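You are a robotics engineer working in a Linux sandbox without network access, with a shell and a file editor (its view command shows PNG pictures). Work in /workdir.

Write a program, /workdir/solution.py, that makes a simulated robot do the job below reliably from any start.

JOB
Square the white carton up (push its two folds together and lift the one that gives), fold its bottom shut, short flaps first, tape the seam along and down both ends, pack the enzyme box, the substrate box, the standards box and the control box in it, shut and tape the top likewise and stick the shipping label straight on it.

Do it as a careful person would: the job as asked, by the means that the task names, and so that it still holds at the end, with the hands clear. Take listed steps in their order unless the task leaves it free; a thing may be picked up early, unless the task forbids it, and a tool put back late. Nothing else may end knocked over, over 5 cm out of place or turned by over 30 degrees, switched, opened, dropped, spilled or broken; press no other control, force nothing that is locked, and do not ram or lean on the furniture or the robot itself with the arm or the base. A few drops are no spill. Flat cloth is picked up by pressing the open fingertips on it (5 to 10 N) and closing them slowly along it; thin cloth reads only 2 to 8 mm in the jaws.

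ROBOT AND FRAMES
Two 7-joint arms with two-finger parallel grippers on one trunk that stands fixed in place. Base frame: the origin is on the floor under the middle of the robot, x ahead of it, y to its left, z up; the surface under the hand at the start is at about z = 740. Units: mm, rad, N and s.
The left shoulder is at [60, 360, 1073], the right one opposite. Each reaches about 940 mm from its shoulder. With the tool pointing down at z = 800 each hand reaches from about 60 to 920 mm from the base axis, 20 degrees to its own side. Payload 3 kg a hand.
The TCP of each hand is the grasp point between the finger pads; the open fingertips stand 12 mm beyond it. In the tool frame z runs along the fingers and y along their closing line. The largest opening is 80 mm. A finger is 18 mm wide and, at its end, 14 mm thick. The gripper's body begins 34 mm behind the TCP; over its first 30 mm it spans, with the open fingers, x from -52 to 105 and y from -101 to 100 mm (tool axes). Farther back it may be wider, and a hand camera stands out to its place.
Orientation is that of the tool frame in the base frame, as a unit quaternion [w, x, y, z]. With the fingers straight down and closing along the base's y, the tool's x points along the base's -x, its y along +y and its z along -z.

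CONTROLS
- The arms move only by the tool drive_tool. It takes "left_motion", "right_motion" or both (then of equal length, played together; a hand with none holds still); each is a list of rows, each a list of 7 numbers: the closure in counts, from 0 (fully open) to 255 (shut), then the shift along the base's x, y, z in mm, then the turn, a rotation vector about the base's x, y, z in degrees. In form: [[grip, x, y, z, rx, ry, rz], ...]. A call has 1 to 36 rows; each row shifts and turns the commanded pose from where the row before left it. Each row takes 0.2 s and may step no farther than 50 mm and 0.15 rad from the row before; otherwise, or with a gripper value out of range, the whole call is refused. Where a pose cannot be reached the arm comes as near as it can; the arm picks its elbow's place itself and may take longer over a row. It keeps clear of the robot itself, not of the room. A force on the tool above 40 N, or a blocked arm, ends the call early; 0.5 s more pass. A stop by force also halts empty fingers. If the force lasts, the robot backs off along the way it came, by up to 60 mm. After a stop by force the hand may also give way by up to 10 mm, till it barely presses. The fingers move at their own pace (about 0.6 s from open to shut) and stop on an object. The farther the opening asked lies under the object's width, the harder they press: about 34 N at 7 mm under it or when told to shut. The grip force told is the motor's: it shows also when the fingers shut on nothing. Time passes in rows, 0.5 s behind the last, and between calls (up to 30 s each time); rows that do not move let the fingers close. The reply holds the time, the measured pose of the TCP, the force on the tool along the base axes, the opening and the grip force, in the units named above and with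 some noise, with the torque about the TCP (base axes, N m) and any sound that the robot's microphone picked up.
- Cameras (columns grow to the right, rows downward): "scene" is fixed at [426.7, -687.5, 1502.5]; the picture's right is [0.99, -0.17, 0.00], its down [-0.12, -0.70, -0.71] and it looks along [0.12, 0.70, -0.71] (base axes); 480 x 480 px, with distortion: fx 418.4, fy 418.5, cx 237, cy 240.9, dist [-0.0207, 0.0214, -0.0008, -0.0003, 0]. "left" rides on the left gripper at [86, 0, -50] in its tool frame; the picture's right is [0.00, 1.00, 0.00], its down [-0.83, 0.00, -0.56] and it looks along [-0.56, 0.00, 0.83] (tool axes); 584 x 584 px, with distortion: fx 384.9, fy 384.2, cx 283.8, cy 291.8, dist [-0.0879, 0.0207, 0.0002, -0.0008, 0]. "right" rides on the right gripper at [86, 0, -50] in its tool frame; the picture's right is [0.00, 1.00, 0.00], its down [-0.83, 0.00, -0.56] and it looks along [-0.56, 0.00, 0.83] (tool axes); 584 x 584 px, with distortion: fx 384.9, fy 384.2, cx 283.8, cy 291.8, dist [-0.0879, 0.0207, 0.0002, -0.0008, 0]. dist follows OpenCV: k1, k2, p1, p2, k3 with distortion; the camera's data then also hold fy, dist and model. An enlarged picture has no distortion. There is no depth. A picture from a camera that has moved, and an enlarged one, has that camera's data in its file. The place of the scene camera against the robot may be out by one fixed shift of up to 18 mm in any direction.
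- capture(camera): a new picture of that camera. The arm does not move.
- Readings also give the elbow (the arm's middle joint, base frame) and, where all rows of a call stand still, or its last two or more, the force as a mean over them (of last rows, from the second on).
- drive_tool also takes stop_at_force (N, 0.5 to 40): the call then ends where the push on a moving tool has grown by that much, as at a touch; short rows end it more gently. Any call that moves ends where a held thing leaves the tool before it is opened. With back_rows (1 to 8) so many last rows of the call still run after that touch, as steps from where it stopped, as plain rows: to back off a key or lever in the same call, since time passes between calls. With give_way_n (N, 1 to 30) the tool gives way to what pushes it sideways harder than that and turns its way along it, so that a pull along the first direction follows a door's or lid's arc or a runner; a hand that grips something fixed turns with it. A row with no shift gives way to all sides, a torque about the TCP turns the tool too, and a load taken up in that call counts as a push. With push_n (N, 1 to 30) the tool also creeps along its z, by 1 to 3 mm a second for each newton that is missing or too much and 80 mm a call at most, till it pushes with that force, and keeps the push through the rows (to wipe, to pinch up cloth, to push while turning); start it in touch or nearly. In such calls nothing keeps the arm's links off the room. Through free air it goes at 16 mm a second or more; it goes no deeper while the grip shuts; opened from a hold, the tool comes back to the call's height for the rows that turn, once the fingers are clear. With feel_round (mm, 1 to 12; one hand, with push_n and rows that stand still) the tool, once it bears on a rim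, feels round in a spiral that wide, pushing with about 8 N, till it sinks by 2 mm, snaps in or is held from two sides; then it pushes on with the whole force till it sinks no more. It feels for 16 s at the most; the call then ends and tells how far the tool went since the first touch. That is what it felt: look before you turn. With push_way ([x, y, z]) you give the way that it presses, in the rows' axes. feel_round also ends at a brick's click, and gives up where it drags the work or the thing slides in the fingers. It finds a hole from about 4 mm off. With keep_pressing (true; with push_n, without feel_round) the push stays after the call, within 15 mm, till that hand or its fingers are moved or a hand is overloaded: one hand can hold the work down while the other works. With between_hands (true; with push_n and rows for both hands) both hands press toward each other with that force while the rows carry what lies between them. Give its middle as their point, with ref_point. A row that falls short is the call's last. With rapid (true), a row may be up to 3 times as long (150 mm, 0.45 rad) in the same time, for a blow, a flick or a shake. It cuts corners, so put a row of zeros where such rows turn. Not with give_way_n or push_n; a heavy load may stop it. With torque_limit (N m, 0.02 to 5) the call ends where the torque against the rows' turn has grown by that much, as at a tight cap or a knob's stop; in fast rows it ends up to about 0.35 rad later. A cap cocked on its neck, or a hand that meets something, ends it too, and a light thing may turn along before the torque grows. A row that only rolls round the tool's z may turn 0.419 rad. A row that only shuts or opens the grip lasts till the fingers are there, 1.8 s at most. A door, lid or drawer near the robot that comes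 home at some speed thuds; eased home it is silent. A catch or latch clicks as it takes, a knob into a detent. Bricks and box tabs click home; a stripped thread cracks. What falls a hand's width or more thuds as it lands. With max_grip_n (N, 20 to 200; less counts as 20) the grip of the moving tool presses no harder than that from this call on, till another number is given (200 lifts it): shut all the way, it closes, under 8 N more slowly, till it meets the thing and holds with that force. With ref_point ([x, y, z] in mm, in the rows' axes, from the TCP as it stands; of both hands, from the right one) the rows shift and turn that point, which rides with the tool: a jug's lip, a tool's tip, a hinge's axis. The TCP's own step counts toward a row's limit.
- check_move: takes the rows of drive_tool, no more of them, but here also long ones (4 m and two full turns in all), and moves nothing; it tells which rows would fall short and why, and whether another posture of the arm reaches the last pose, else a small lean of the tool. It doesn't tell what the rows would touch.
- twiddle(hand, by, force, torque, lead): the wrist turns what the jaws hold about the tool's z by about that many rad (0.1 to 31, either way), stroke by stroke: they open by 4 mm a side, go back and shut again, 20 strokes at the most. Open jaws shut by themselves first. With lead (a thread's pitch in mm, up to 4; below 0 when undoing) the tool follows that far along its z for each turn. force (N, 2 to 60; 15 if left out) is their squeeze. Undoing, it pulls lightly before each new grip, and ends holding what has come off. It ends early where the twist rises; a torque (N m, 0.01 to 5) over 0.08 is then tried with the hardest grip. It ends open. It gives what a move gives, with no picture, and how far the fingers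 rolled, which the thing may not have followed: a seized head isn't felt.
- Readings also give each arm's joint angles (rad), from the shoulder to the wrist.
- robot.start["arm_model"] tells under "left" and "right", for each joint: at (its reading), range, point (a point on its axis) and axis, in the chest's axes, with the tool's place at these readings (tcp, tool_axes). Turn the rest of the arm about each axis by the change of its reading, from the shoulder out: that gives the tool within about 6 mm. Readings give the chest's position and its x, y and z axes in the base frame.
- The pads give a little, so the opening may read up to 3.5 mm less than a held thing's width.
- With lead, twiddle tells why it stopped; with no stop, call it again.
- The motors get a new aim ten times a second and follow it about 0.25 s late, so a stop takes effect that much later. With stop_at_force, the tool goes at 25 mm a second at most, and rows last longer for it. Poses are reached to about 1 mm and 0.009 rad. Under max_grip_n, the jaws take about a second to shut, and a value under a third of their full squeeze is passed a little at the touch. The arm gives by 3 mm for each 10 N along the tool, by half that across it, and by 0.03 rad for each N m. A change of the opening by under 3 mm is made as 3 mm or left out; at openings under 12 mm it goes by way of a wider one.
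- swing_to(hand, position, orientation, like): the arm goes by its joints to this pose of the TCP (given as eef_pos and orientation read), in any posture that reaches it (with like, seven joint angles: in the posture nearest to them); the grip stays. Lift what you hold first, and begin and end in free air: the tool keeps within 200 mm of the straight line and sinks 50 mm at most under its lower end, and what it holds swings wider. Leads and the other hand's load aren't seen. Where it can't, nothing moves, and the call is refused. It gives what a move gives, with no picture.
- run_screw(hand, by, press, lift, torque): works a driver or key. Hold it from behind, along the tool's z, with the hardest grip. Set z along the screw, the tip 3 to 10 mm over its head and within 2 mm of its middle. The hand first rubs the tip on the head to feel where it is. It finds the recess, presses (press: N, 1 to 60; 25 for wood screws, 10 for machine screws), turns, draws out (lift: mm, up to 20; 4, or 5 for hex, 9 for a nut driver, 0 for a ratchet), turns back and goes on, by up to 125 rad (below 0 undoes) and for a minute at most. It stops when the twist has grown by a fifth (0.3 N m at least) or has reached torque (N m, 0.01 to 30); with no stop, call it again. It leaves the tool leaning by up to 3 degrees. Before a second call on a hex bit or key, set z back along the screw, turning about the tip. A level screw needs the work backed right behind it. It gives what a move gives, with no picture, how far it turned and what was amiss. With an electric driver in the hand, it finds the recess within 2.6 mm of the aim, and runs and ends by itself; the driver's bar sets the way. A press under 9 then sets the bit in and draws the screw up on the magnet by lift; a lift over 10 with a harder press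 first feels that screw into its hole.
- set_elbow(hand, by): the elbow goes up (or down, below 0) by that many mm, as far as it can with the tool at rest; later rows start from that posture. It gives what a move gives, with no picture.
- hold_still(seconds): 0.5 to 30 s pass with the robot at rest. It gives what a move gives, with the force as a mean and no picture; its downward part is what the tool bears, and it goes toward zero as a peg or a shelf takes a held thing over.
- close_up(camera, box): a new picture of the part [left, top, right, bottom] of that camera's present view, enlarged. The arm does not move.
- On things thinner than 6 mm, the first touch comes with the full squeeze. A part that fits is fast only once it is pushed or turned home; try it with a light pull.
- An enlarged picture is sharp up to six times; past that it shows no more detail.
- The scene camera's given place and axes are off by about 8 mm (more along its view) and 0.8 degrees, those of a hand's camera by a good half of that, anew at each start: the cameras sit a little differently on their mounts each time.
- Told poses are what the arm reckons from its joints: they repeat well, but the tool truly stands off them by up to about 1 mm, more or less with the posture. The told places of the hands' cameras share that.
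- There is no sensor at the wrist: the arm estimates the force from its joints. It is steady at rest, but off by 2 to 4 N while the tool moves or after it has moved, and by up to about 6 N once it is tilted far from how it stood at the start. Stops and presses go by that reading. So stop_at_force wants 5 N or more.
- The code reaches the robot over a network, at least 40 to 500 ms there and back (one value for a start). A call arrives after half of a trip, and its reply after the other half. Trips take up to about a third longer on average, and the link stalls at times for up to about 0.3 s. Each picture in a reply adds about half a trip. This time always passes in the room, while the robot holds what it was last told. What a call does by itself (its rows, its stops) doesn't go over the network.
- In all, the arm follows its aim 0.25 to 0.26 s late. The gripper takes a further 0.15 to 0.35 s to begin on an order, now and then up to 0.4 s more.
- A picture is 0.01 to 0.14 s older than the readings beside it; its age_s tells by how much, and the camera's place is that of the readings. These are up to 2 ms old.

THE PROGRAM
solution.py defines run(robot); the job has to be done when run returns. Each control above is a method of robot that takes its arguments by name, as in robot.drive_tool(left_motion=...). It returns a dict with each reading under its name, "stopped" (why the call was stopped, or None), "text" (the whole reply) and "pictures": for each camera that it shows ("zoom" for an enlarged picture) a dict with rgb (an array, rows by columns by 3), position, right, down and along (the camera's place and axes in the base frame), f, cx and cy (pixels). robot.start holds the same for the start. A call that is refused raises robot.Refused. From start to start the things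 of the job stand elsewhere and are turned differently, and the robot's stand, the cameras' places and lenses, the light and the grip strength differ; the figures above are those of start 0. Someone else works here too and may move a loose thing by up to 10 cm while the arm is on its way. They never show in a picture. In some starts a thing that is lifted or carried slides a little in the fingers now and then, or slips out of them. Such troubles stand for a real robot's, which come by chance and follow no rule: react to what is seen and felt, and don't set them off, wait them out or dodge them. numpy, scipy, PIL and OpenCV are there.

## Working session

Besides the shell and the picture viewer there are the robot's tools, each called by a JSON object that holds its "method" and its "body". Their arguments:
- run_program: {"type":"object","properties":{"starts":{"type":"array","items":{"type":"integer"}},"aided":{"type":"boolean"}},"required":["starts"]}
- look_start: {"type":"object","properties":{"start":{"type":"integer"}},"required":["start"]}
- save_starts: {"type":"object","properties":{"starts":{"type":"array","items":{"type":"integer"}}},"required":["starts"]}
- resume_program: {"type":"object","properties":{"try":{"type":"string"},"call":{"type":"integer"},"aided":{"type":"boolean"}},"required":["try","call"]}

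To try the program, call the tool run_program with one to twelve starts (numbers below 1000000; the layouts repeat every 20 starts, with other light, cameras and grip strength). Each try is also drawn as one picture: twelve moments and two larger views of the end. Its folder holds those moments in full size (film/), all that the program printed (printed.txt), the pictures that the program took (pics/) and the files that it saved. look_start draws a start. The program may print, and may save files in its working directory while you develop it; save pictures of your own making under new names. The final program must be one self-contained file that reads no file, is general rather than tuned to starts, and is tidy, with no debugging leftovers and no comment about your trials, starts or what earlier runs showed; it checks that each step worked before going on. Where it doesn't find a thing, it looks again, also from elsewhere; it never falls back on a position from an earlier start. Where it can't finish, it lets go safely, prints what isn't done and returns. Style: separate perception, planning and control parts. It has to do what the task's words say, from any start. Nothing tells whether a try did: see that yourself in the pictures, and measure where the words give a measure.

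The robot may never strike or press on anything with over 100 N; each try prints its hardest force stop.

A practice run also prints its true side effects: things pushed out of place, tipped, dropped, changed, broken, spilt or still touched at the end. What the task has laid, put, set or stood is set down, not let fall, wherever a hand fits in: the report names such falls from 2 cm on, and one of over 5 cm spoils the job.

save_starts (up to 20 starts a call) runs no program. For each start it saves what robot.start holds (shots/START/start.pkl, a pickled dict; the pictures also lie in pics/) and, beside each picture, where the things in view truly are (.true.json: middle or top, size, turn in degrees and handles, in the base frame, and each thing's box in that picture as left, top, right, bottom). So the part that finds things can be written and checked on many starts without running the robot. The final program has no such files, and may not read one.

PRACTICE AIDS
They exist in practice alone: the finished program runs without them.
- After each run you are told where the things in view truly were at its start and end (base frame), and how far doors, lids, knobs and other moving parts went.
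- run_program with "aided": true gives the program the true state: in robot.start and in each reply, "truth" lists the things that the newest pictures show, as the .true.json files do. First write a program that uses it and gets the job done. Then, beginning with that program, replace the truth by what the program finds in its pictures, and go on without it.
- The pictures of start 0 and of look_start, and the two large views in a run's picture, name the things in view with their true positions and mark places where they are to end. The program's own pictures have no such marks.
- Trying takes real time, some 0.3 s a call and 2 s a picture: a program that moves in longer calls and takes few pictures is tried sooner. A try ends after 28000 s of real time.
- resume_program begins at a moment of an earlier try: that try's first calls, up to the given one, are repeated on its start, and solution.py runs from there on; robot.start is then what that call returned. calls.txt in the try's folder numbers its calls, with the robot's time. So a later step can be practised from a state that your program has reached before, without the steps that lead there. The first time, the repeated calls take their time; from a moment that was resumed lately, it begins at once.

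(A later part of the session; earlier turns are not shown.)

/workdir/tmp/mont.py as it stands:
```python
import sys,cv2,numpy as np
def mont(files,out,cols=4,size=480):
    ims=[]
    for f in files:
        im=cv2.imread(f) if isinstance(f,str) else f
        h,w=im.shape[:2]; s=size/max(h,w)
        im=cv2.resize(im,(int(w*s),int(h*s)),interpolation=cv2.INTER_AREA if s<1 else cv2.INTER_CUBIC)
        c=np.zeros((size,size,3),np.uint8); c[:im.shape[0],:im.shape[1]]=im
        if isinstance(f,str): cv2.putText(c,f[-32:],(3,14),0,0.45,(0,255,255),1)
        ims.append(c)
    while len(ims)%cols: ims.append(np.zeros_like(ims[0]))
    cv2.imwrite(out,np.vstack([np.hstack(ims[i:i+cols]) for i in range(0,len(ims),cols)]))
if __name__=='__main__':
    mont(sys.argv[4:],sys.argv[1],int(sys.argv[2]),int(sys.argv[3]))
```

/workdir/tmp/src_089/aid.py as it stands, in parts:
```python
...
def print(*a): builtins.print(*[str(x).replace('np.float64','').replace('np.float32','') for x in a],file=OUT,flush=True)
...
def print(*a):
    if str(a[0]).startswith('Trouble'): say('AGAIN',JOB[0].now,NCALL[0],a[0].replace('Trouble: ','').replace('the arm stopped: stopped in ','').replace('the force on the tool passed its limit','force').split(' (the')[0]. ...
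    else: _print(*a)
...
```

```bash
cd /workdir && ls runs/090_start69 runs/090_start69/pics | head -150 | tr '\n' ' '; echo; ls runs/090_start70/pics | grep scene | tr '\n' ' '; cat v; cat q; cat tmp/L.py; cat src/aid.py; cat src/extra.py; cat b
```

```text
runs/090_start69: calls.txt film film.png log.pkl log.txt pics printed.txt solution.py  runs/090_start69/pics: 000_left.json 000_left.png 000_right.json 000_right.png 000_scene.json 000_scene.png 005_left.json 005_left.png 006_right.json 006_right.png 008_left.json 008_left.png 009_right.json 009_right.png 012_left.json 012_left.png 013_right.json 013_right.png 015_left.json 015_left.png 016_right.json 016_right.png 019_left.json 019_left.png 020_right.json 020_right.png 026_left.json 026_left.png 039_left.json 039_left.png 054_left.json 054_left.png 066_left.json 066_left.png 075_scene.json 075_scene.png 082_left.json 082_left.png 084_right.json 084_right.png 086_left.json 086_left.png 100_left.json 100_left.png 113_left.json 113_left.png 114_right.json 114_right.png 127_left.json 127_left.png 128_right.json 128_right.png 150_left.json 150_left.png 151_right.json 151_right.png 168_left.json 168_left.png 169_right.json 169_right.png 178_left.json 178_left.png 179_right.json 179_right.png 194_left.json 194_left.png 195_right.json 195_right.png 209_left.json 209_left.png 210_right.json 210_right.png 220_right.json 220_right.png 224_right.json 224_right.png 233_left.json 233_left.png 282_right.json 282_right.png 288_left.json 288_left.png 289_right.json 289_right.png 291_left.json 291_left.png 292_right.json 292_right.png 306_left.json 306_left.png 307_right.json 307_right.png 317_left.json 317_left.png 318_right.json 318_right.png 329_left.json 329_left.png 330_right.json 330_right.png 337_left.json 337_left.png 346_scene.json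 346_scene.png 353_left.json 353_left.png 354_right.json 354_right.png 357_left.json 357_left.png 358_right.json 358_right.png 362_left.json 362_left.png 364_left.json 364_left.png 369_left.json 369_left.png 372_left.json 372_left.png 373_right.json 373_right.png 375_left.json 375_left.png 376_right.json 376_right.png 378_left.json 378_left.png 379_right.json 379_right.png 381_left.json 381_left.png 382_right.json 382_right.png 384_left.json 384_left.png 385_right.json 385_right.png 389_left.json 
000_scene.json 000_scene.png 1081_scene.json 1081_scene.png 1246_scene.json 1246_scene.png 1412_scene.json 1412_scene.png 1587_scene.json 1587_scene.png 1809_scene.json 1809_scene.png 1859_scene.json 1859_scene.png 1909_scene.json 1909_scene.png 203_scene.json 203_scene.png 209_scene.json 209_scene.png 215_scene.json 215_scene.png 221_scene.json 221_scene.png 360_scene.json 360_scene.png 635_scene.json 635_scene.png 877_scene.json 877_scene.png #!/bin/bash
# v [cols size] : montage of the last run's pictures (regex filter in $F, run dir in $R)
cd /workdir/runs; d=${R:-$(ls -d * | sort -n | tail -1)}; cd $d*/pics
python3 /workdir/tmp/mont.py /workdir/tmp/m1.jpg ${1:-4} ${2:-400} $(ls *.png | grep -v ^000 | grep -E "${F:-.}" | sort -n | tail -${N:-24})
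#!/bin/bash
# ./q RUN FROM TO : log lines between two call numbers, right hand only (H=l for left)
awk -v a=$2 -v b=$3 '{n=($1~/^[0-9]+$/)?$1:(($2~/^[0-9]+$/)?$2:$3)} n+0>=a && n+0<=b' runs/$1/log.txt | grep -v "^AGAIN\| swing" | if [ "$H" = l ]; then sed -e 's/ r\[[^]]*\]w[0-9.]*q[-0-9.,]* / /'; elif [ "$H" = b ]; then cat; else sed -e 's/l\[[^]]*\]w[0-9.]*q[-0-9.,]* //'; fi | sed -e 's/stopped in //' -e 's/: the [^[]*/ /' | cut -c1-170
exec(open('/workdir/tmp/S.py').read())
def dec(o):
    if isinstance(o,tuple) and len(o) and isinstance(o[0],str) and o[0]=='@': return globals()[o[1]](**dec(o[2]))
    return {k:dec(v) for k,v in o.items()} if isinstance(o,dict) else o
def entries(run,fn=None):
    """logged looks of a run, each with its views"""
    d='/workdir/runs/'+run; L=pickle.load(open(d+'/log.pkl','rb'))['log']
    F=[(f,json.load(open(f[:-3]+'json'))['position']) for h in HANDS for f in glob.glob(d+f'/pics/*_{h}.png')]
    P=vec([p for f,p in F]); N=vec([int(f.split('/')[-1].split('_')[0]) for f,p in F])
    for e in L:
        if fn and e['fn']!=fn: continue
        fs=[F[np.argmin(np.linalg.norm(P-eye,axis=1)+.002*abs(N-e['call']*1.13))][0] for eye in e['eyes']]
        e['files']=fs; e['views']=[View(pic(f),e['mounts'][f.split('_')[-1][:-4]]) for f in fs]; e['true']=dec(e['true']); e['args']=[dec(a) for a in e['args']]; yield e

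# ---------------- development only ----------------
import pickle,base64,time
np.set_printoptions(precision=1,suppress=True,linewidth=200)
import builtins
OUT=open('log.txt','w')
def print(*a): builtins.print(*[str(x).replace('np.float64','').replace('np.float32','') for x in a],file=OUT,flush=True)
def say(*a): print(*a); builtins.print(*[str(x)[:130] for x in a])
TRUE={}; FIRST={}; FRESH=set(); LOG=[]; NCALL=[0]; RIPS=[0]; PICS=[]
def soak(r,moved):
    if moved: FRESH.clear(); PICS.clear()
    for t in r.get('truth') or []: TRUE[t['name']]=t; FIRST.setdefault(t['name'],t); FRESH.add(t['name'])
_call=Arms.call
def call(s,control,**k):
    if control=='swing_to': print('  swing',NCALL[0]+1,k['hand'],np.round(s.readings[k['hand']+'_joint angles'],1).tolist())
    r=_call(s,control,**k); NCALL[0]+=1; RIPS[0]+=str(r.get('heard')).count('rip'); soak(r,control not in('capture','swing_to'))
    if r.get('heard') and set(str(r['heard']).replace(',',' ').replace("'",' ').replace('[',' ').replace(']',' ').split())-{'rip'}: print('  heard',NCALL[0],str(r['heard'])[:60])
    if r.get('stopped'): print('  STOP',NCALL[0],r['stopped'][:90],*[np.round(r[h+'_eef_pos']) for h in HANDS])
    for key in r:
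        if 'out of reach' in key: h=key.split()[0]; d=np.linalg.norm(s.pose(h).p-s.aim[h].p); print('  short',NCALL[0],h,round(d),np.round(r[h+'_joint angles'],2).tolist())
    return r
Arms.call=call
def true_gun(): t=TRUE['blue tape gun']; return Gun(*t['centre'][:2],t['yaw'])
def true_label(): t=TRUE['shipping label']; return Place(*t['centre'][:2],t['yaw']+90)
def true_box(n):
    t=TRUE[n+' box']; L,W,H=BOX_SIZES[n]; h=t['foot_top_z'][1]-t['foot_top_z'][0]; size=min([(L,W,H),(L,H,W),(H,W,L)],key=lambda s:abs(s[2]-h))
    return Box(*t['centre'][:2],t['yaw'] if size[2]!=L else 102,size)
def true_tube():
    t=TRUE['white carton']; w=[n for n in('white carton left wall','white carton right wall') if n in FRESH]
    return Tube(*t['centre'][:2],t['yaw']+90,TRUE[w[0]]['now'] if w else 180-TRUE['white carton back wall']['now'])
def true_carton(g):
    up=g.rim==RIM_UPRIGHT; s=-1 if up else 1; own={'front':(0,HALF_WIDTH),'back':(0,-HALF_WIDTH),'left':(s*HALF_LENGTH,0),'right':(-s*HALF_LENGTH,0)}; P=[];Q=[]
    for n in FRESH:
        w=n.split()
        if n=='white carton': P.append(own['front']); Q.append(TRUE[n]['centre'][:2])
        elif w[0]=='white' and w[-1]=='wall': P.append(own[w[2]]); Q.append(TRUE[n]['centre'][:2])
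        elif w[0]=='white' and w[-1]=='flap': P.append(own[w[2]]); Q.append(TRUE[n]['pivot'][:2])
    P=np.c_[np.array(P),np.zeros(len(P))]; Q=np.array(Q); P[:,0]+=P[:,1]*s*cos(true_tube().corner)
    x=optimize.least_squares(lambda x:(Place(*x).to_base(P)[:,:2]-Q).ravel(),[g.x,g.y,g.yaw])
    if abs(x.fun).max()>2.5: print('TRUTH FIT',abs(x.fun).max())
    a=lambda n,d:TRUE[k]['now'] if (k:=f"white carton {n} {'top' if up else 'bottom'} flap") in FRESH else d
    return Carton(*x.x,g.rim,a('front',g.left),a('back',g.right),a('left' if up else 'right',g.near_flap),a('right' if up else 'left',g.far_flap))
def show(o): return ' '.join(f'{v:.1f}' if np.isscalar(v) and not isinstance(v,str) else str(v) for v in vars(o).values()) if hasattr(o,'yaw') else str(o)
def note(s,tag):
    a=s.arms; snd=RIPS[0]; RIPS[0]=0
    print(' ',NCALL[0],tag,*[f"{h[0]}{a.force(h).round().astype(int)}w{a.width(h):.1f}q"+','.join(f'{v:.1f}' for v in a.readings[h+'_joint angles']) for h in HANDS],f'rip{snd}' if snd else '')
Job.note=note
JOB=[None]
def watch(nm,true):
    f=globals()[nm]
    def w(views,*a):
        e=dict(fn=nm,step=JOB[0].now,call=NCALL[0],eyes=[list(v.picture['position']) for v in views],args=[enc(x) for x in a if not callable(x)],mounts=JOB[0].mounts,true=None); LOG.append(e); STAT.clear()
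        try: t=true(*a) if FRESH else None; e['true']=enc(t)
        except Exception as x: t=None
        try: o=f(views,*a)
        except Trouble as x: print('  unseen',NCALL[0],nm,x,round(STAT.get('support',0),2)); raise
        e['got']=enc(o); d={k:v-getattr(t,k) for k,v in vars(o).items() if k not in('rim','size','skew','rest','rock')} if t else {}
        if nm=='find_gun' and t: d=dict(zip('xy',o.to_base(29*Z)-t.at()),yaw=wrap(d['yaw']))
        if nm=='find_box' and t: d['yaw']=wrap(d['yaw'],180); d['h']=o.size[2]-t.size[2]
        if nm=='find_carton' and min(o.left,o.right)>35: d.pop('near_flap',0); d.pop('far_flap',0)
        bad={k:round(float(v),1) for k,v in d.items() if abs(v)>{'x':3.5,'y':3.5,'yaw':2.5,'h':0}.get(k,6)}
        inside=f'{JOB[0].carton.to_own(o.at()).round()[:2]}' if nm=='find_box' and len(a)>2 else ''
        print(' ',NCALL[0],nm[5:],a[0] if nm=='find_box' else '',show(o),inside,'s%.2f'%STAT.get('support',0),STAT.get('box',''),bad or '')
        if bad and JOB[0].now not in('survey','park'): say('  off',NCALL[0],JOB[0].now,nm,bad)
        return o
    globals()[nm]=w
watch('find_tube',lambda g:true_tube()); watch('find_carton',true_carton); watch('find_box',lambda n,*a:true_box(n)); watch('find_gun',lambda a:true_gun()); watch('find_label',lambda a:true_label())
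for nm in('tape_cover','print_cover'):
    def w(*a,_f=globals()[nm],_n=nm): o=_f(*a); (say if np.min(o)<(.95 if _n[0]=='t' else .12) else print)(' ',_n,NCALL[0],np.round(o,2).tolist()); return o
    globals()[nm]=w
for nm in('roller_offset','label_lies_at'):
    def w(*a,_f=globals()[nm],_n=nm): STAT.clear(); o=_f(*a); (say if np.abs(o).max()>7 or _n[0]=='r' and STAT['support']<.6 else print)(' ',_n,NCALL[0],o,'s%.2f'%STAT.get('support',0),TRUE.get('blue tape gun',{}).get('tilt')); return o
    globals()[nm]=w
def enc(o):
    if hasattr(o,'__dataclass_fields__'): return ('@',type(o).__name__,{k:enc(v) for k,v in vars(o).items()})
    return {k:enc(v) for k,v in o.items()} if isinstance(o,dict) else o
def dec(o):
    if isinstance(o,tuple) and len(o) and isinstance(o[0],str) and o[0]=='@': return globals()[o[1]](**dec(o[2]))
    return {k:dec(v) for k,v in o.items()} if isinstance(o,dict) else o
def state(j): return enc({k:v for k,v in vars(j).items() if k not in('arms',)})
NAMES='survey park flat square stand open1 short1 long1 tape1 flip open2 near enzyme substrate standards control short2 long2 tape2 turn peel label'.split()
_print=print
def print(*a):
    if str(a[0]).startswith('Trouble'): say('AGAIN',JOB[0].now,NCALL[0],a[0].replace('Trouble: ','').replace('the arm stopped: stopped in ','').replace('the force on the tool passed its limit','force').split(' (the')[0].split(';')[0][:80]); JOB[0].note(''); JOB[0].arms.picture('scene')
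    else: _print(*a)
def run(robot):
    global TRIES
    soak(robot.start,True); j=JOB[0]=Job(robot); steps=list(zip(NAMES,[f for _,f in j.steps()],strict=True)); marks={}
    if FROM:
        d=pickle.loads(base64.b64decode(FROM[1])); vars(j).update(dec(d['state'])); NCALL[0]=d['call']; TRUE.update(d['true']); steps=steps[NAMES.index(FROM[0]):]
    try:
        for n,f in steps:
            j.now=n; j.arms.wait(.5); marks[n]=dict(call=NCALL[0],state=state(j),true=dict(TRUE)); print(n,NCALL[0],j.arms.readings['time'])
            if n==UPTO: return
            if not j.attempt(f): say('FAILED',n); return
        if 'shipping label' in TRUE: t=TRUE['shipping label']; say('label',j.carton.to_own(vec(t['centre'])),round(t['yaw']+90-j.carton.yaw,1),t['foot_top_z'])
        j.withdraw()
    finally:
        pickle.dump(dict(marks=marks,log=LOG),open('log.pkl','wb'))

DROPS=[(29,110),(25,0),(29,200),(20,0),(29,50)]
def test(s):
    a=s.arms
    a.rest(*HANDS)
    while True:
        s.ready_gun(); say('ready',NCALL[0],show(s.gun))
        if not DROPS: return
        n,h=DROPS.pop(0)
        g=gun_grasp(s.gun); a.reach(right=shifted(g,40*Z)); a.move_one('right',g,Pose(),step=8); a.set_opening('right',0)
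        try:
            a.move_one('right',*gun_raising_path(s.gun,s.workplace.gun)[:n])
            if h: a.shift('right',h*Z); a.move_one('right',Pose(vec(s.carton.x+120,s.carton.y-170,a.aim['right'].p[2])))
        except Trouble as t: say(t)
        with suppress(Trouble): a.set_opening('right',80)
        a.wait(2); a.back_off('right'); a.rest('right'); s.locate_carton(); a.rest(*HANDS)
        with suppress(Trouble): say('dropped',n,h,NCALL[0],show(s.locate_gun()))
Job.tape_seam=test
#!/usr/bin/env python3
"""./b [from RUN STEP [at CALL]] [upto STEP] [extra] | ./b final"""
import sys,pickle,base64,glob,json,re
a=sys.argv[1:]; rd=lambda n:open(f'/workdir/src/{n}.py').read()
s=rd('base')+rd('see')+rd('plan')+rd('arms')+rd('job')
if 'final' not in a:
    s+=rd('aid'); FROM=None
    if 'from' in a:
        i=a.index('from'); d=glob.glob(f'/workdir/runs/{a[i+1]}*')[0] if '_' not in a[i+1] else '/workdir/runs/'+a[i+1]; m=pickle.load(open(d+'/log.pkl','rb'))['marks'][a[i+2]]
        if 'at' in a: m['call']=int(a[a.index('at')+1])
        FROM=(a[i+2],base64.b64encode(pickle.dumps(m)).decode()); print('resume',d.split('/')[-1],m['call'])
    s+=f"FROM={FROM!r}\nUPTO={a[a.index('upto')+1] if 'upto' in a else None!r}\n"
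    if 'extra' in a: s+=rd('extra')
else:
    parts=['\n'.join(l for l in rd(n).split('\n') if not re.match(r'\s*(self\.note\(|STAT\b)',l)).strip('\n') for n in ('base','see','plan','arms','job')]
    s='\n\n\n'.join(parts)+'\n'
compile(s,'solution.py','exec'); open('/workdir/solution.py','w').write(s)
```

```bash
cd /workdir && ls runs/090_start69/pics | grep scene.png | tr '\n' ' '; cd runs/090_start69/pics; python3 /workdir/tmp/mont.py /workdir/tmp/m1.jpg 3 480 346_scene.png $(ls *_scene.png | sort -n | sed -n 4,5p) $(ls *_left.png | sort -n | awk -F_ '$1>425 && $1<490' | tail -3)
```

```text
000_scene.png 075_scene.png 346_scene.png 413_scene.png 441_scene.png 470_scene.png 516_scene.png 543_scene.png 570_scene.png 596_scene.png 
```

View /workdir/tmp/m1.jpg

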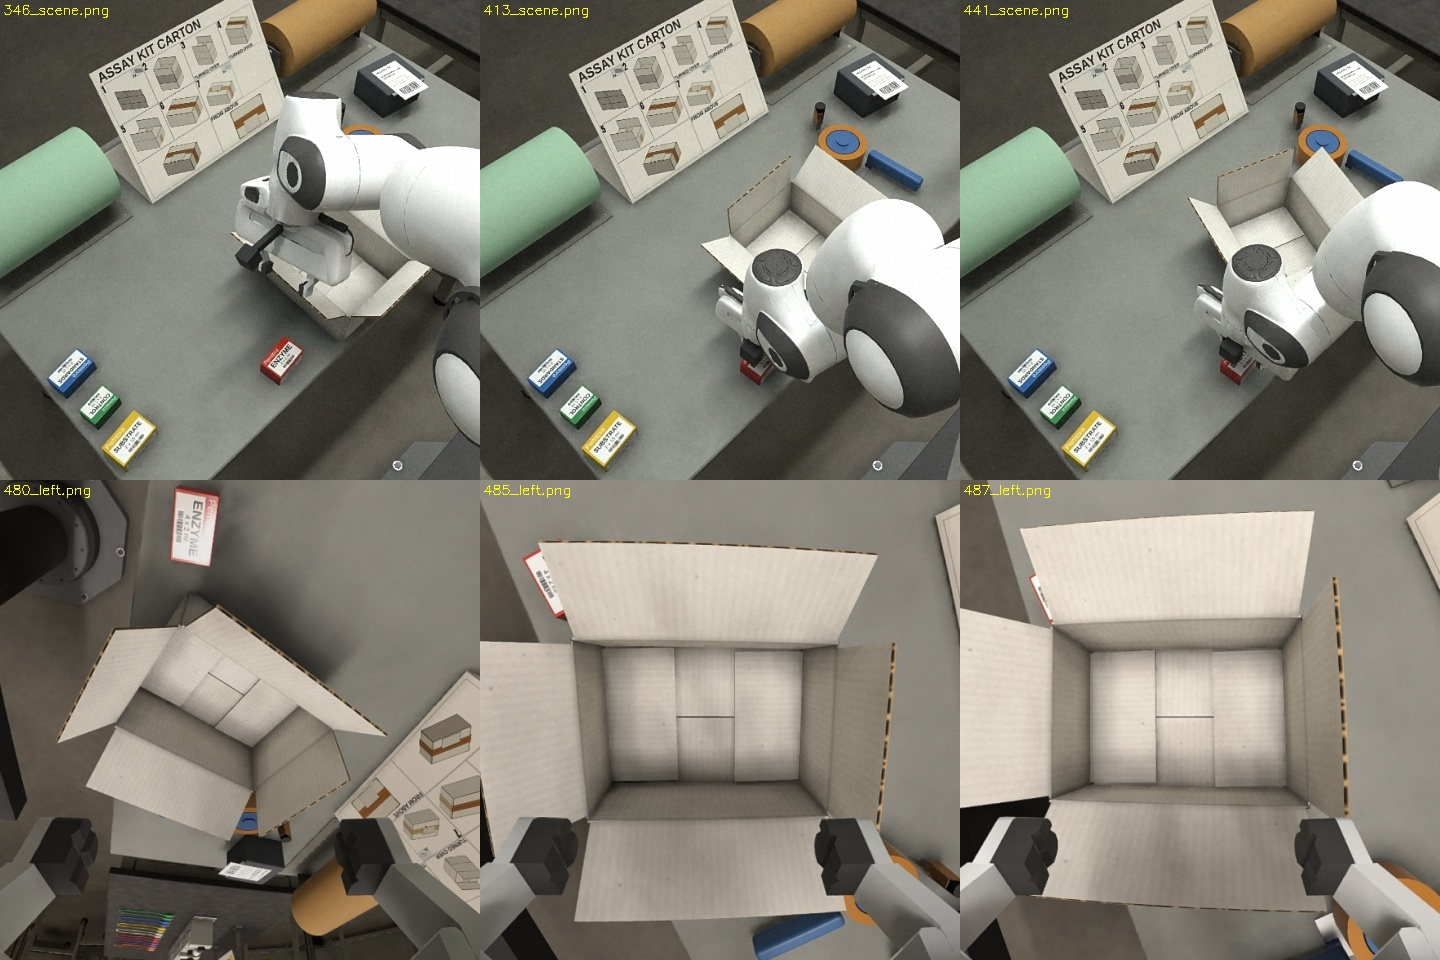

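```bash
cd /workdir && ./q 090_start70 790 1330 | grep -v carton | cut -c1-150 | head -90; cd runs/090_start70/pics; python3 /workdir/tmp/mont.py /workdir/tmp/m1.jpg 4 400 $(ls *_left.png | sort -n | awk -F_ '$1>185 && $1<204' | tail -4) 203_scene.png 209_scene.png 221_scene.png 360_scene.png 877_scene.png 1081_scene.png 1246_scene.png 1412_scene.png
```

```text
tape2 797 1770.4
  799 touching r[1 1 2]w80.0q-0.7,0.7,1.4,1.6,-0.6,1.4,-1.4 
  802 held -4.5 r[1 1 2]w80.0q-0.7,0.7,1.4,1.6,-0.6,1.4,-1.4 
  809 gun  605.5 -284.5 -9.6 plate 0.0  s0.00 {'plate': (0.85)} 
  813 gripped r[-2  2  4]w23.0q-0.0,0.5,0.1,2.1,-0.1,0.9,0.4 
  814 raised r[-1  1 -4]w21.8q-0.7,0.7,0.4,2.1,1.3,1.8,0.5 
  heard 816 thud
  STOP 816 row 4 (right hand) [434.  70. 861.] [ 660. -150. 1073.]
  816  r[-1  2  2]w0.0q-0.5,0.6,0.5,1.9,1.6,1.6,0.7 
  unseen 831 find_gun the tape gun isn't to be seen 0
  850 gun  792.4 -107.7 -175.2 roll -4.1  s0.00 {'plate': (0.29), 'hub': (0.28), 'roll': (0.76), 'tape': (0.74), 'roller': (0.3)} 
  853 gun  792.3 -108.4 -175.3 roll -4.2  s0.00 {'plate': (0.29), 'hub': (0.27), 'roll': (0.76), 'tape': (0.76), 'roller': (0.33)} 
  882 gun  792.6 -108.3 -175.3 roll -4.2  s0.00 {'plate': (0.3), 'hub': (0.28), 'roll': (0.76), 'tape': (0.75), 'roller': (0.3)} 
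  901 gun  797.7 -105.1 -175.1 roll -1.0  s0.00 {'plate': (0.3), 'hub': (0.3), 'roll': (0.78), 'tape': (0.75), 'roller': (0.35)} 
  904 gun  798.1 -106.6 -175.7 roll -0.3  s0.00 {'plate': (0.29), 'hub': (0.26), 'roll': (0.77), 'tape': (0.76), 'roller': (0.34)} 
  911 gun  798.0 -106.6 -175.8 roll -0.4  s0.00 {'plate': (0.29), 'hub': (0.25), 'roll': (0.77), 'tape': (0.76), 'roller': (0.34)} 
  931 gun  807.9 -104.6 -175.9 roll -1.1  s0.00 {'plate': (0.3), 'hub': (0.25), 'roll': (0.77), 'tape': (0.73), 'roller': (0.31)} {'yaw': 3.1}
  off 931 tape2 find_gun {'yaw': 3.1}
  934 gun  807.8 -107.2 -177.0 roll -0.3  s0.00 {'plate': (0.28), 'hub': (0.26), 'roll': (0.77), 'tape': (0.76), 'roller': (0.35)} 
  941 gun  808.1 -107.3 -177.1 roll -0.3  s0.00 {'plate': (0.29), 'hub': (0.26), 'roll': (0.77), 'tape': (0.75), 'roller': (0.34)} 
  962 gun  813.9 -105.1 -176.1 roll -3.4  s0.00 {'plate': (0.27), 'hub': (0.24), 'roll': (0.76), 'tape': (0.73), 'roller': (0.32)} {'yaw': 2.9}
  off 962 tape2 find_gun {'yaw': 2.9}
  965 gun  814.2 -107.1 -177.2 roll -3.0  s0.00 {'plate': (0.28), 'hub': (0.25), 'roll': (0.76), 'tape': (0.75), 'roller': (0.34)} 
  972 gun  814.1 -107.2 -177.1 roll -3.0  s0.00 {'plate': (0.29), 'hub': (0.24), 'roll': (0.77), 'tape': (0.76), 'roller': (0.34)} 
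  991 gun  819.6 -105.6 -177.3 roll -1.0  s0.00 {'plate': (0.28), 'hub': (0.27), 'roll': (0.77), 'tape': (0.72), 'roller': (0.31)} 
  994 gun  819.6 -107.7 -178.0 roll -0.3  s0.00 {'plate': (0.28), 'hub': (0.26), 'roll': (0.77), 'tape': (0.75), 'roller': (0.34)} 
  1001 gun  819.6 -107.6 -178.0 roll -0.2  s0.00 {'plate': (0.29), 'hub': (0.27), 'roll': (0.77), 'tape': (0.75), 'roller': (0.34)} 
  1016  r[ 1  1 -1]w11.5q1.1,-0.3,-0.7,2.6,-0.6,0.4,0.5 
  1032 gun  825.3 -105.7 -177.0 roll -3.6  s0.00 {'plate': (0.24), 'hub': (0.28), 'roll': (0.76), 'tape': (0.73), 'roller': (0.31)} 
  1035 gun  825.2 -107.5 -177.8 roll -3.1  s0.00 {'plate': (0.28), 'hub': (0.26), 'roll': (0.76), 'tape': (0.75), 'roller': (0.34)} 
  1042 gun  825.3 -107.3 -177.7 roll -3.0  s0.00 {'plate': (0.28), 'hub': (0.25), 'roll': (0.77), 'tape': (0.76), 'roller': (0.32)} 
  1062 gun  830.1 -106.5 -177.9 roll -0.9  s0.00 {'plate': (0.27), 'hub': (0.31), 'roll': (0.76), 'tape': (0.71), 'roller': (0.12)} 
  1065 gun  830.2 -108.3 -178.4 roll -0.3  s0.00 {'plate': (0.28), 'hub': (0.28), 'roll': (0.77), 'tape': (0.75), 'roller': (0.34)} 
  1072 gun  830.0 -108.4 -178.4 roll -0.3  s0.00 {'plate': (0.28), 'hub': (0.29), 'roll': (0.77), 'tape': (0.75), 'roller': (0.33)} 
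  1092 gun  836.0 -107.7 -178.6 roll -3.9  s0.00 {'plate': (0.23), 'hub': (0.27), 'roll': (0.76), 'tape': (0.72), 'roller': (0.29)} 
  1095 gun  835.9 -108.7 -178.6 roll -3.5  s0.00 {'plate': (0.28), 'hub': (0.26), 'roll': (0.77), 'tape': (0.75), 'roller': (0.33)} 
  1103 gun  836.0 -108.4 -178.8 roll -3.7  s0.00 {'plate': (0.28), 'hub': (0.26), 'roll': (0.78), 'tape': (0.76), 'roller': (0.33)} 
  1123 gun  841.2 -108.8 -179.4 roll -0.4  s0.00 {'plate': (0.25), 'hub': (0.12), 'roll': (0.77), 'tape': (0.71), 'roller': (0.34)} 
  1126 gun  841.5 -108.1 -179.1 roll -0.3  s0.00 {'plate': (0.27), 'hub': (0.28), 'roll': (0.78), 'tape': (0.76), 'roller': (0.33)} 
  1133 gun  841.2 -109.2 -178.5 roll -0.3  s0.00 {'plate': (0.28), 'hub': (0.29), 'roll': (0.76), 'tape': (0.74), 'roller': (0.35)} 
  1154 gun  851.2 -110.4 179.8 roll -0.3  s0.00 {'plate': (0.24), 'hub': (0.3), 'roll': (0.75), 'tape': (0.7), 'roller': (0.22)} 
  1157 gun  850.5 -109.2 -179.9 roll -0.4  s0.00 {'plate': (0.28), 'hub': (0.29), 'roll': (0.78), 'tape': (0.75), 'roller': (0.33)} 
  1164 gun  850.5 -109.3 -179.9 roll -0.4  s0.00 {'plate': (0.27), 'hub': (0.29), 'roll': (0.79), 'tape': (0.76), 'roller': (0.33)} 
  1178  r[0 1 1]w12.2q0.6,-0.3,-0.3,2.7,-0.3,0.4,0.3 
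  1193 gun  860.2 -112.9 177.7 roll -0.1  s0.00 {'plate': (0.21), 'hub': (0.14), 'roll': (0.76), 'tape': (0.72), 'roller': (0.22)} 
  1196 gun  859.3 -111.9 178.1 roll -0.3  s0.00 {'plate': (0.28), 'hub': (0.26), 'roll': (0.78), 'tape': (0.75), 'roller': (0.35)} 
  1203 gun  859.3 -111.5 178.0 roll -0.3  s0.00 {'plate': (0.29), 'hub': (0.29), 'roll': (0.79), 'tape': (0.76), 'roller': (0.33)} 
  1225 gun  866.1 -113.9 177.3 tape 68.4  s0.00 {'plate': (0.22), 'hub': (0.13), 'roll': (0.33), 'tape': (0.73), 'roller': (0.34)} 
  1228 gun  865.4 -112.5 177.6 roll -2.4  s0.00 {'plate': (0.29), 'hub': (0.29), 'roll': (0.78), 'tape': (0.76), 'roller': (0.33)} 
  1235 gun  865.2 -112.4 177.7 roll -2.5  s0.00 {'plate': (0.28), 'hub': (0.29), 'roll': (0.78), 'tape': (0.76), 'roller': (0.37)} 
  1256 gun  872.5 -113.2 177.4 roll -0.7  s0.00 {'plate': (0.2), 'hub': (0.14), 'roll': (0.75), 'tape': (0.72), 'roller': (0.31)} 
  1259 gun  870.7 -112.0 177.5 roll -0.2  s0.00 {'plate': (0.29), 'hub': (0.28), 'roll': (0.78), 'tape': (0.75), 'roller': (0.36)} 
  1266 gun  871.3 -112.3 177.7 roll -0.3  s0.00 {'plate': (0.29), 'hub': (0.25), 'roll': (0.77), 'tape': (0.74), 'roller': (0.35)} 
  1286 gun  874.3 -113.6 177.6 roll -0.2  s0.00 {'plate': (0.21), 'hub': (0.13), 'roll': (0.76), 'tape': (0.72), 'roller': (0.2)} 
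  1289 gun  873.4 -113.0 178.1 roll -0.3  s0.00 {'plate': (0.29), 'hub': (0.25), 'roll': (0.77), 'tape': (0.74), 'roller': (0.36)} 
  1296 gun  873.7 -112.9 178.0 roll -0.3  s0.00 {'plate': (0.28), 'hub': (0.29), 'roll': (0.78), 'tape': (0.75), 'roller': (0.35)} 
  1317 gun  882.9 -114.6 177.6 tape 67.5  s0.00 {'plate': (0.19), 'hub': (0.12), 'roll': (0.16), 'tape': (0.73), 'roller': (0.31)} 
  1320 gun  881.9 -113.4 177.9 roll -3.3  s0.00 {'plate': (0.28), 'hub': (0.29), 'roll': (0.78), 'tape': (0.76), 'roller': (0.33)} 
  1327 gun  881.8 -113.4 177.9 roll -3.2  s0.00 {'plate': (0.28), 'hub': (0.29), 'roll': (0.78), 'tape': (0.76), 'roller': (0.33)} 
```

View /workdir/tmp/m1.jpg

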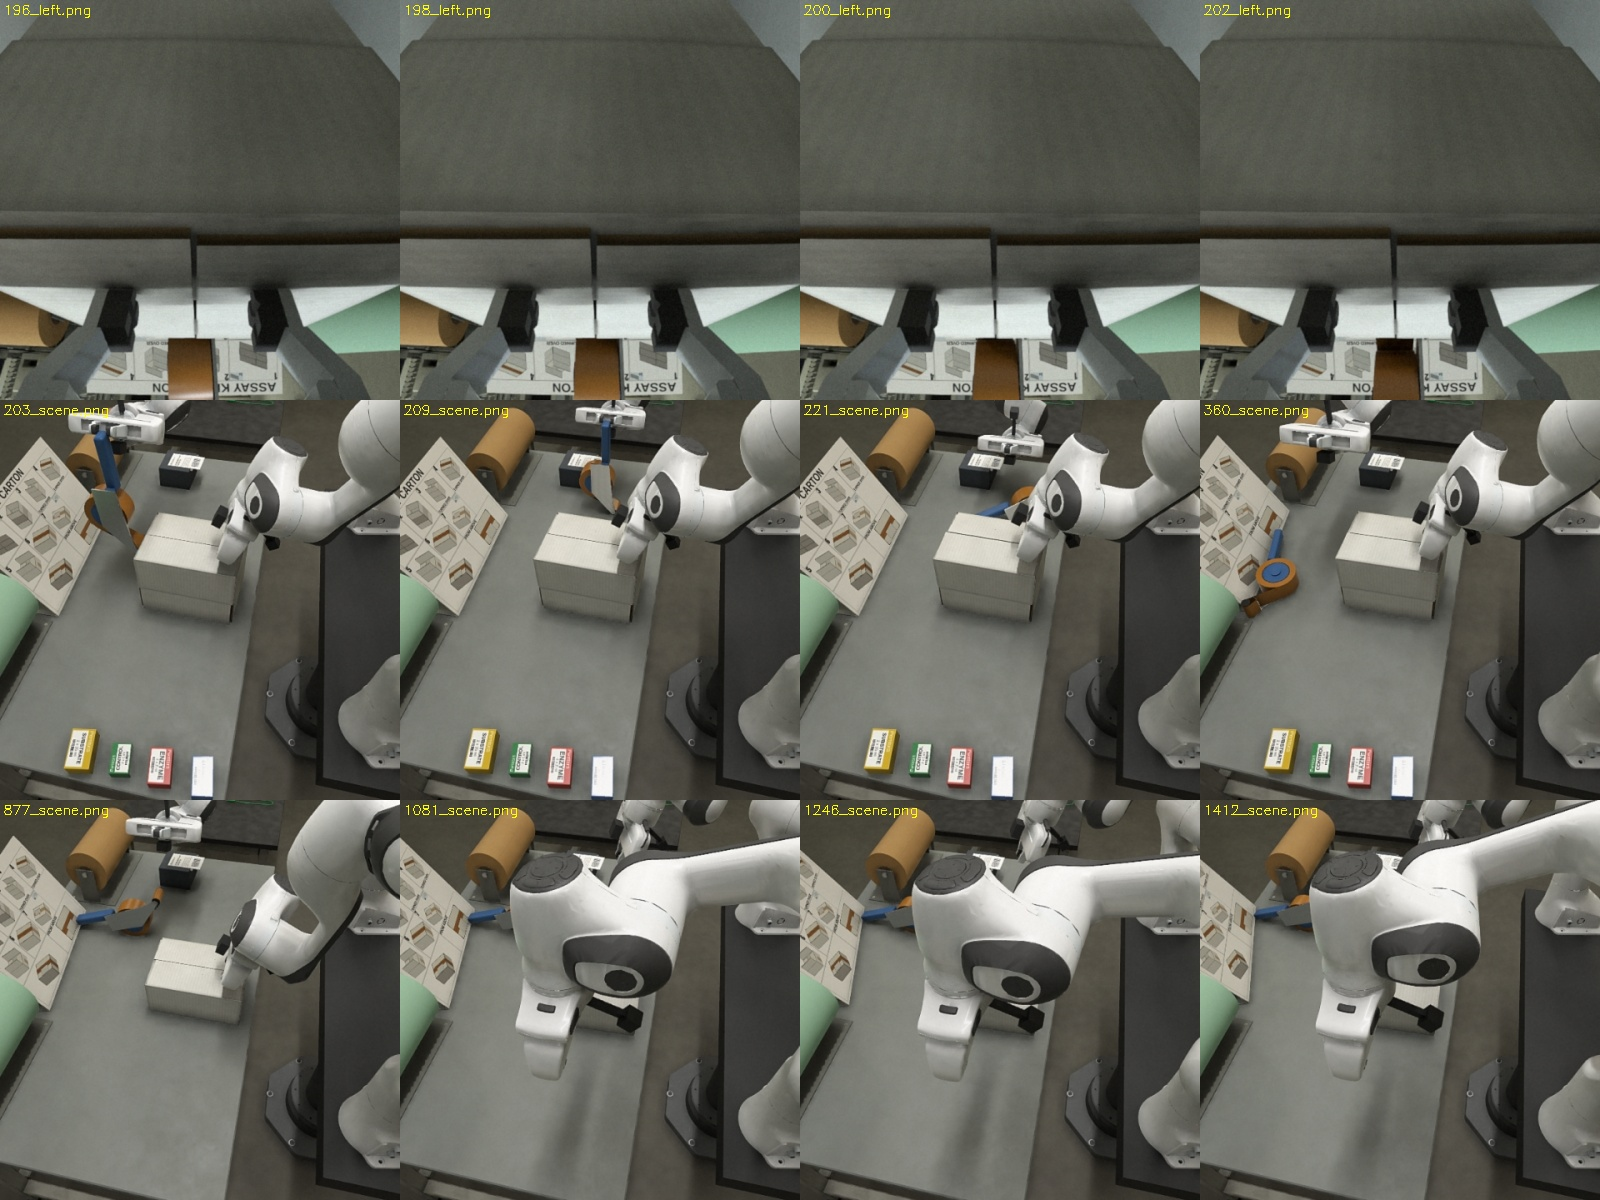

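```bash
cd /workdir/runs && for r in 07? 08? 09?; do :; done; for d in $(ls -d 07*_start* 08*_start* 09*_start*); do [ -f $d/log.txt ] || continue; grep -q "^survey" $d/log.txt || continue; a=$(grep "^AGAIN" $d/log.txt | grep "held thing" | awk '{printf "%s ",$2}'); b=$(grep "roller_offset" $d/log.txt | awk '{gsub(/[][]/," "); if ($4<-5) printf "slide%s ",$4}'); e=$(tail -1 $d/log.txt | grep FAILED); n=$((n+1)); [ -n "$a$b" ] && echo "$d $a $b $e"; done; echo total $n; cd ..; grep -n "def roller_offset" -A32 src/see.py; grep -n "def find_box" -B45 -A30 src/see.py
```

```text
070_start3 tape1   
071_start21 substrate substrate   FAILED standards
073_start21 park   FAILED short2
073_start25 substrate   
073_start26 tape1   FAILED tape2
074_start26 enzyme standards   
074_start27 tape1 tape1   FAILED tape1
082_start30 tape1   FAILED tape1
082_start32 substrate   
082_start33 tape1   
084_start37 tape1   
086_start38 tape2 tape2 tape2   
086_start39 park control tape2   
086_start46 park tape1   FAILED tape1
086_start50 tape1 tape2 tape2   
086_start54 standards tape2   FAILED tape2
086_start55 substrate tape2 tape2   FAILED tape2
089_start63 park tape1   FAILED tape1
090_start58 park   
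090_start69 park enzyme   FAILED enzyme
090_start70 tape1 tape1 enzyme tape2  slide-14 slide-14 slide-13 slide-14  FAILED tape2
090_start75 park park standards tape2   
090_start76 park   
total 70
497:def roller_offset(view, roller, across):
498-    """How far to the left of and above its expected place the gun's roller is; nought if it isn't seen."""
499-    grid = np.moveaxis(np.mgrid[-70:71, -45:36], 0, -1)
500-    tape = sample(view.coloured("tape"), view.project(roller + grid @ vec(across, Z))).astype(np.float32)
501-    # Its lower half, with a margin beside and under it that has another colour.
502-    inside = np.pad(np.ones((49, 15), np.float32), ((7, 7), (6, 0)))
503-    score = cv2.matchTemplate(tape, inside / inside.sum() - (1 - inside) / (1 - inside).sum(), cv2.TM_CCORR)
504-    STAT['support'] = score.max()
505-    return (grid[np.unravel_index(score.argmax(), score.shape)] + (31, 18)) * (score.max() > 0.5)
506-
507-
508-# ---- checking the work ----
509-
510-def tape_cover(views, carton):
511-    """The share that tape covers of the seam, and of its line down the far and the near wall.
512-    Glare may hide its colour in one view, so any view that faces it counts."""
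513-    downs = np.linspace(-10, -42, 17)
514-    lines = [(Z, [carton.lid(along) for along in np.linspace(-112, 112, 57)])]
515-    lines += [(end * carton.along, [carton.lid(end * 124, 0, up) for up in downs]) for end in (1, -1)]
516-    shares = []
517-    for normal, points in lines:
518-        band = vec(points)[:, None] + np.outer((-8, 0, 8), carton.across)
519-        shares.append(np.any([sample(view.coloured("tape"), view.project(band))
520-                              for view in views if (view.eye - points[0]) @ normal > 0], axis=0).mean())
521-    return shares
522-
523-
524-def print_cover(views, carton, across):
525-    """The share of black print in the place on the lid that is meant for the label."""
526-    points = vec([carton.lid(u, across + v) for u in range(-52, 53, 2) for v in range(-14, 33, 2)])
527-    greys = [sample(view.rgb, view.project(points)).max(1) for view in views]
528-    return max((grey < 0.75 * np.percentile(grey, 80)).mean() for grey in greys)
529-STAT={}
350-def find_carton(views, guess):
351-    """The standing carton and the angles of those flaps that are free to move and can be seen."""
352-    longs = {} if guess.shut else {"left": 90, "right": 90}
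353-    shorts = {"near_flap": 102, "far_flap": 102}
354-
355-    def candidates():
356-        for limits in SEARCHES:
357-            carton, flaps = search_place(views, carton_slabs, guess, *limits), []
358-            for name, most in (longs | shorts).items():
359-                if name in longs or min(carton.left, carton.right) < 35:
360-                    carton = search_angle(views, carton_slabs, carton, name, range(-70, most + 1, 4))
361-                    flaps.append(name)
362-            yield fit_edges(views, carton_slabs, carton, (*PLACE, *flaps, *["skew"] * (len(views) > 1)))
363-
364-    return first_supported(views, carton_slabs, candidates(), 0.5, "carton")
365-
366-
367-def label_slabs(label):
368-    return slab(label.at(up=FEEDER_HEIGHT), (label.along, label.across, Z), vec(-1, 1) * LABEL_LENGTH / 2,
369-                vec(-1, 1) * LABEL_WIDTH / 2, (0, 0.1))[None]
370-
371-
372-def find_label(views, allowed):
373-    outline = rectangle(-LABEL_LENGTH / 2, LABEL_LENGTH / 2, -LABEL_WIDTH / 2, LABEL_WIDTH / 2)
374-    label = match_outline(views, outline, FEEDER_HEIGHT, range(-75, 76, 5), allowed)
375-    return first_supported(views, label_slabs, [fit_edges(views, label_slabs, label, PLACE)], 0.6, "label")
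376-
377-
378-def label_lies_at(views, label):
379-    with suppress(NotSeen):
380-        STAT['support'] = edge_support(views, label_slabs(label), 6)
381-        return edge_support(views, label_slabs(label), 6) > 0.7
382-    return False
383-
384-
385-# ---- fitting coloured things to their patches ----
386-
387-COMPASS = circle(0 * X, 1)[:, :2].T
388-
389-
390-def extents(pixels):
391-    """How far the pixels reach in each direction."""
392-    return (pixels @ COMPASS).max(0)
393-
394-
395:def find_box(views, name, allowed, floor=0.0):
396-    """The box within the allowed area, however it lies."""
397-    patches = []
398-    for view in views:
399-        for pixels in view.patches(name):
400-            points = view.level_points(pixels, floor + 25)
401-            inside = allowed(points)
402-            if inside.sum() > 30 and inside.mean() > 0.02:
403-                middle = points[inside].mean(0)
404-                patches.append((inside.sum() * np.sum((middle - view.eye) ** 2), middle, view, pixels[inside]))
405-    if not patches:
406-        raise NotSeen(f"the {name} box isn't to be seen")
407-    groups = [[p for p in patches if level_distance(p[1], patch[1]) < 60] for patch in patches]
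408-    group = max(groups, key=lambda members: sum(np.sqrt(p[0]) for p in members))
409-    middle = np.average([p[1] for p in group], 0, [p[0] for p in group])
410-    views = list(dict.fromkeys(p[2] for p in sorted(group, key=lambda p: -len(p[3]))))[:3]
411-
412-    def slabs_of(box):
413-        return slab(box.at(up=floor), (box.along, box.across, Z), *((-1, 1), (-1, 1), (0, 2)) * vec([box.size]).T / 2)[None]
414-
415-    def merit(box):
416-        corners = box.to_base((CORNERS + Z) * box.size / 2 + floor * Z)
417-        outside = [np.maximum(extents(pixels) - extents(view.project(corners)), 0).mean() for _, _, view, pixels in group]
418-        return (edge_support(views, slabs_of(box)) + 0.08 * (box.size == BOX_SIZES[name])
419-                - min(0.1 * np.average(outside, weights=[p[0] for p in group]), 0.3))
420-
421-    length, width, height = BOX_SIZES[name]
422-    rough = [search_place(views, slabs_of, Box(*middle[:2], yaw, size), 33, 5, 3) for yaw in range(0, 180, 15)
423-             for size in ((length, width, height), (length, height, width), (height, width, length))]
424-    fine = [fit_edges(views, slabs_of, box, PLACE) for box in sorted(rough, key=merit)[-8:]]
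425-    STAT['box'] = [round(max([merit(b) for b in fine if b.size[2]==h]+[0]), 2) for h in (height, width, length)]
```

```bash
cd /workdir/runs && for d in $(ls -d 07*_start* 08*_start* 09*_start*); do [ -f $d/log.txt ] || continue; grep -q "^survey" $d/log.txt || continue; python3 - $d <<'E'
import sys,re
L=open(sys.argv[1]+'/log.txt').read().split('\n')
for i,l in enumerate(L):
    if l.startswith('AGAIN tape') and 'held thing' in l:
        prev=[x.split()[1] for x in L[:i] if re.match(r'  \d+ [a-z]',x) and 'l[' in x][-1]
        st=[x for x in L[:i] if 'STOP' in x][-1]
        g=[x for x in L[i:] if re.match(r'  \d+ gun',x)][:1]
        print(sys.argv[1],prev,re.search(r'row \d+',st)[0],st.split(']')[1],' '.join(g[0].split()[2:7]) if g else None)
E
done
```

```text
073_start26 long row 6  [ 492. -154.  823. 536.3 -143.3 -8.5 s0.00
074_start27 held row 17  [ 441. -228.  915. 405.6 -223.6 -19.4 s0.00
074_start27 raised row 5  [ 356. -225. 1095. None
082_start30 round row 6  [ 559. -290.  951. None
082_start33 cut row 7  [ 521. -174. 1018. 537.2 -179.1 -13.8 plate s0.00
084_start37 gripped row 7  [ 575. -332.  833. 612.5 -331.3 -6.5 plate s0.00
086_start38 raised row 3  [ 676.  -97. 1073. 748.9 -82.4 -175.2 plate s0.00
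086_start38 relay row 36  [ 517. -148. 1022. 594.4 -277.8 169.3 hub s0.00
086_start38 gripped row 6  [ 532. -184.  824. 572.8 -191.8 -17.0 plate s0.00
086_start39 laid row 17  [ 510. -170.  903. 497.4 -130.3 -34.1 plate s0.00
086_start46 gripped row 31  [ 493. -155.  963. 394.1 -83.7 -151.1 roll s0.00
086_start50 gripped row 6  [ 562. -270.  827. 603.6 -274.0 -12.6 plate s0.00
086_start50 gripped row 9  [ 566. -259.  856. 583.3 -275.5 -19.1 plate s0.00
086_start50 gripped row 7  [ 548. -256.  846. 566.3 -270.0 -22.3 plate s0.00
086_start54 laid row 9  [ 514. -207.  942. 463.7 -146.4 -65.0 plate s0.00
086_start55 gripped row 22  [ 464. -301.  936. 462.6 -260.3 -39.9 plate s0.00
086_start55 gripped row 7  [ 458. -291.  841. None
089_start63 raised row 11  [ 708.   47. 1139. 795.6 111.7 -24.7 plate 0.0
090_start70 raised row 7  [ 557. -291.  960. 503.7 -220.8 -158.8 roll 0.0
090_start70 raised row 9  [ 698.   27. 1142. 859.8 77.7 103.3 plate 0.0
090_start70 raised row 4  [ 660. -150. 1073. 792.4 -107.7 -175.2 roll -4.1
090_start75 gripped row 8  [ 463. -302.  840. 493.2 -308.6 -12.8 plate 0.0Traceback (most recent call last):
  File "<stdin>", line 6, in <module>
IndexError: list index out of range
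```

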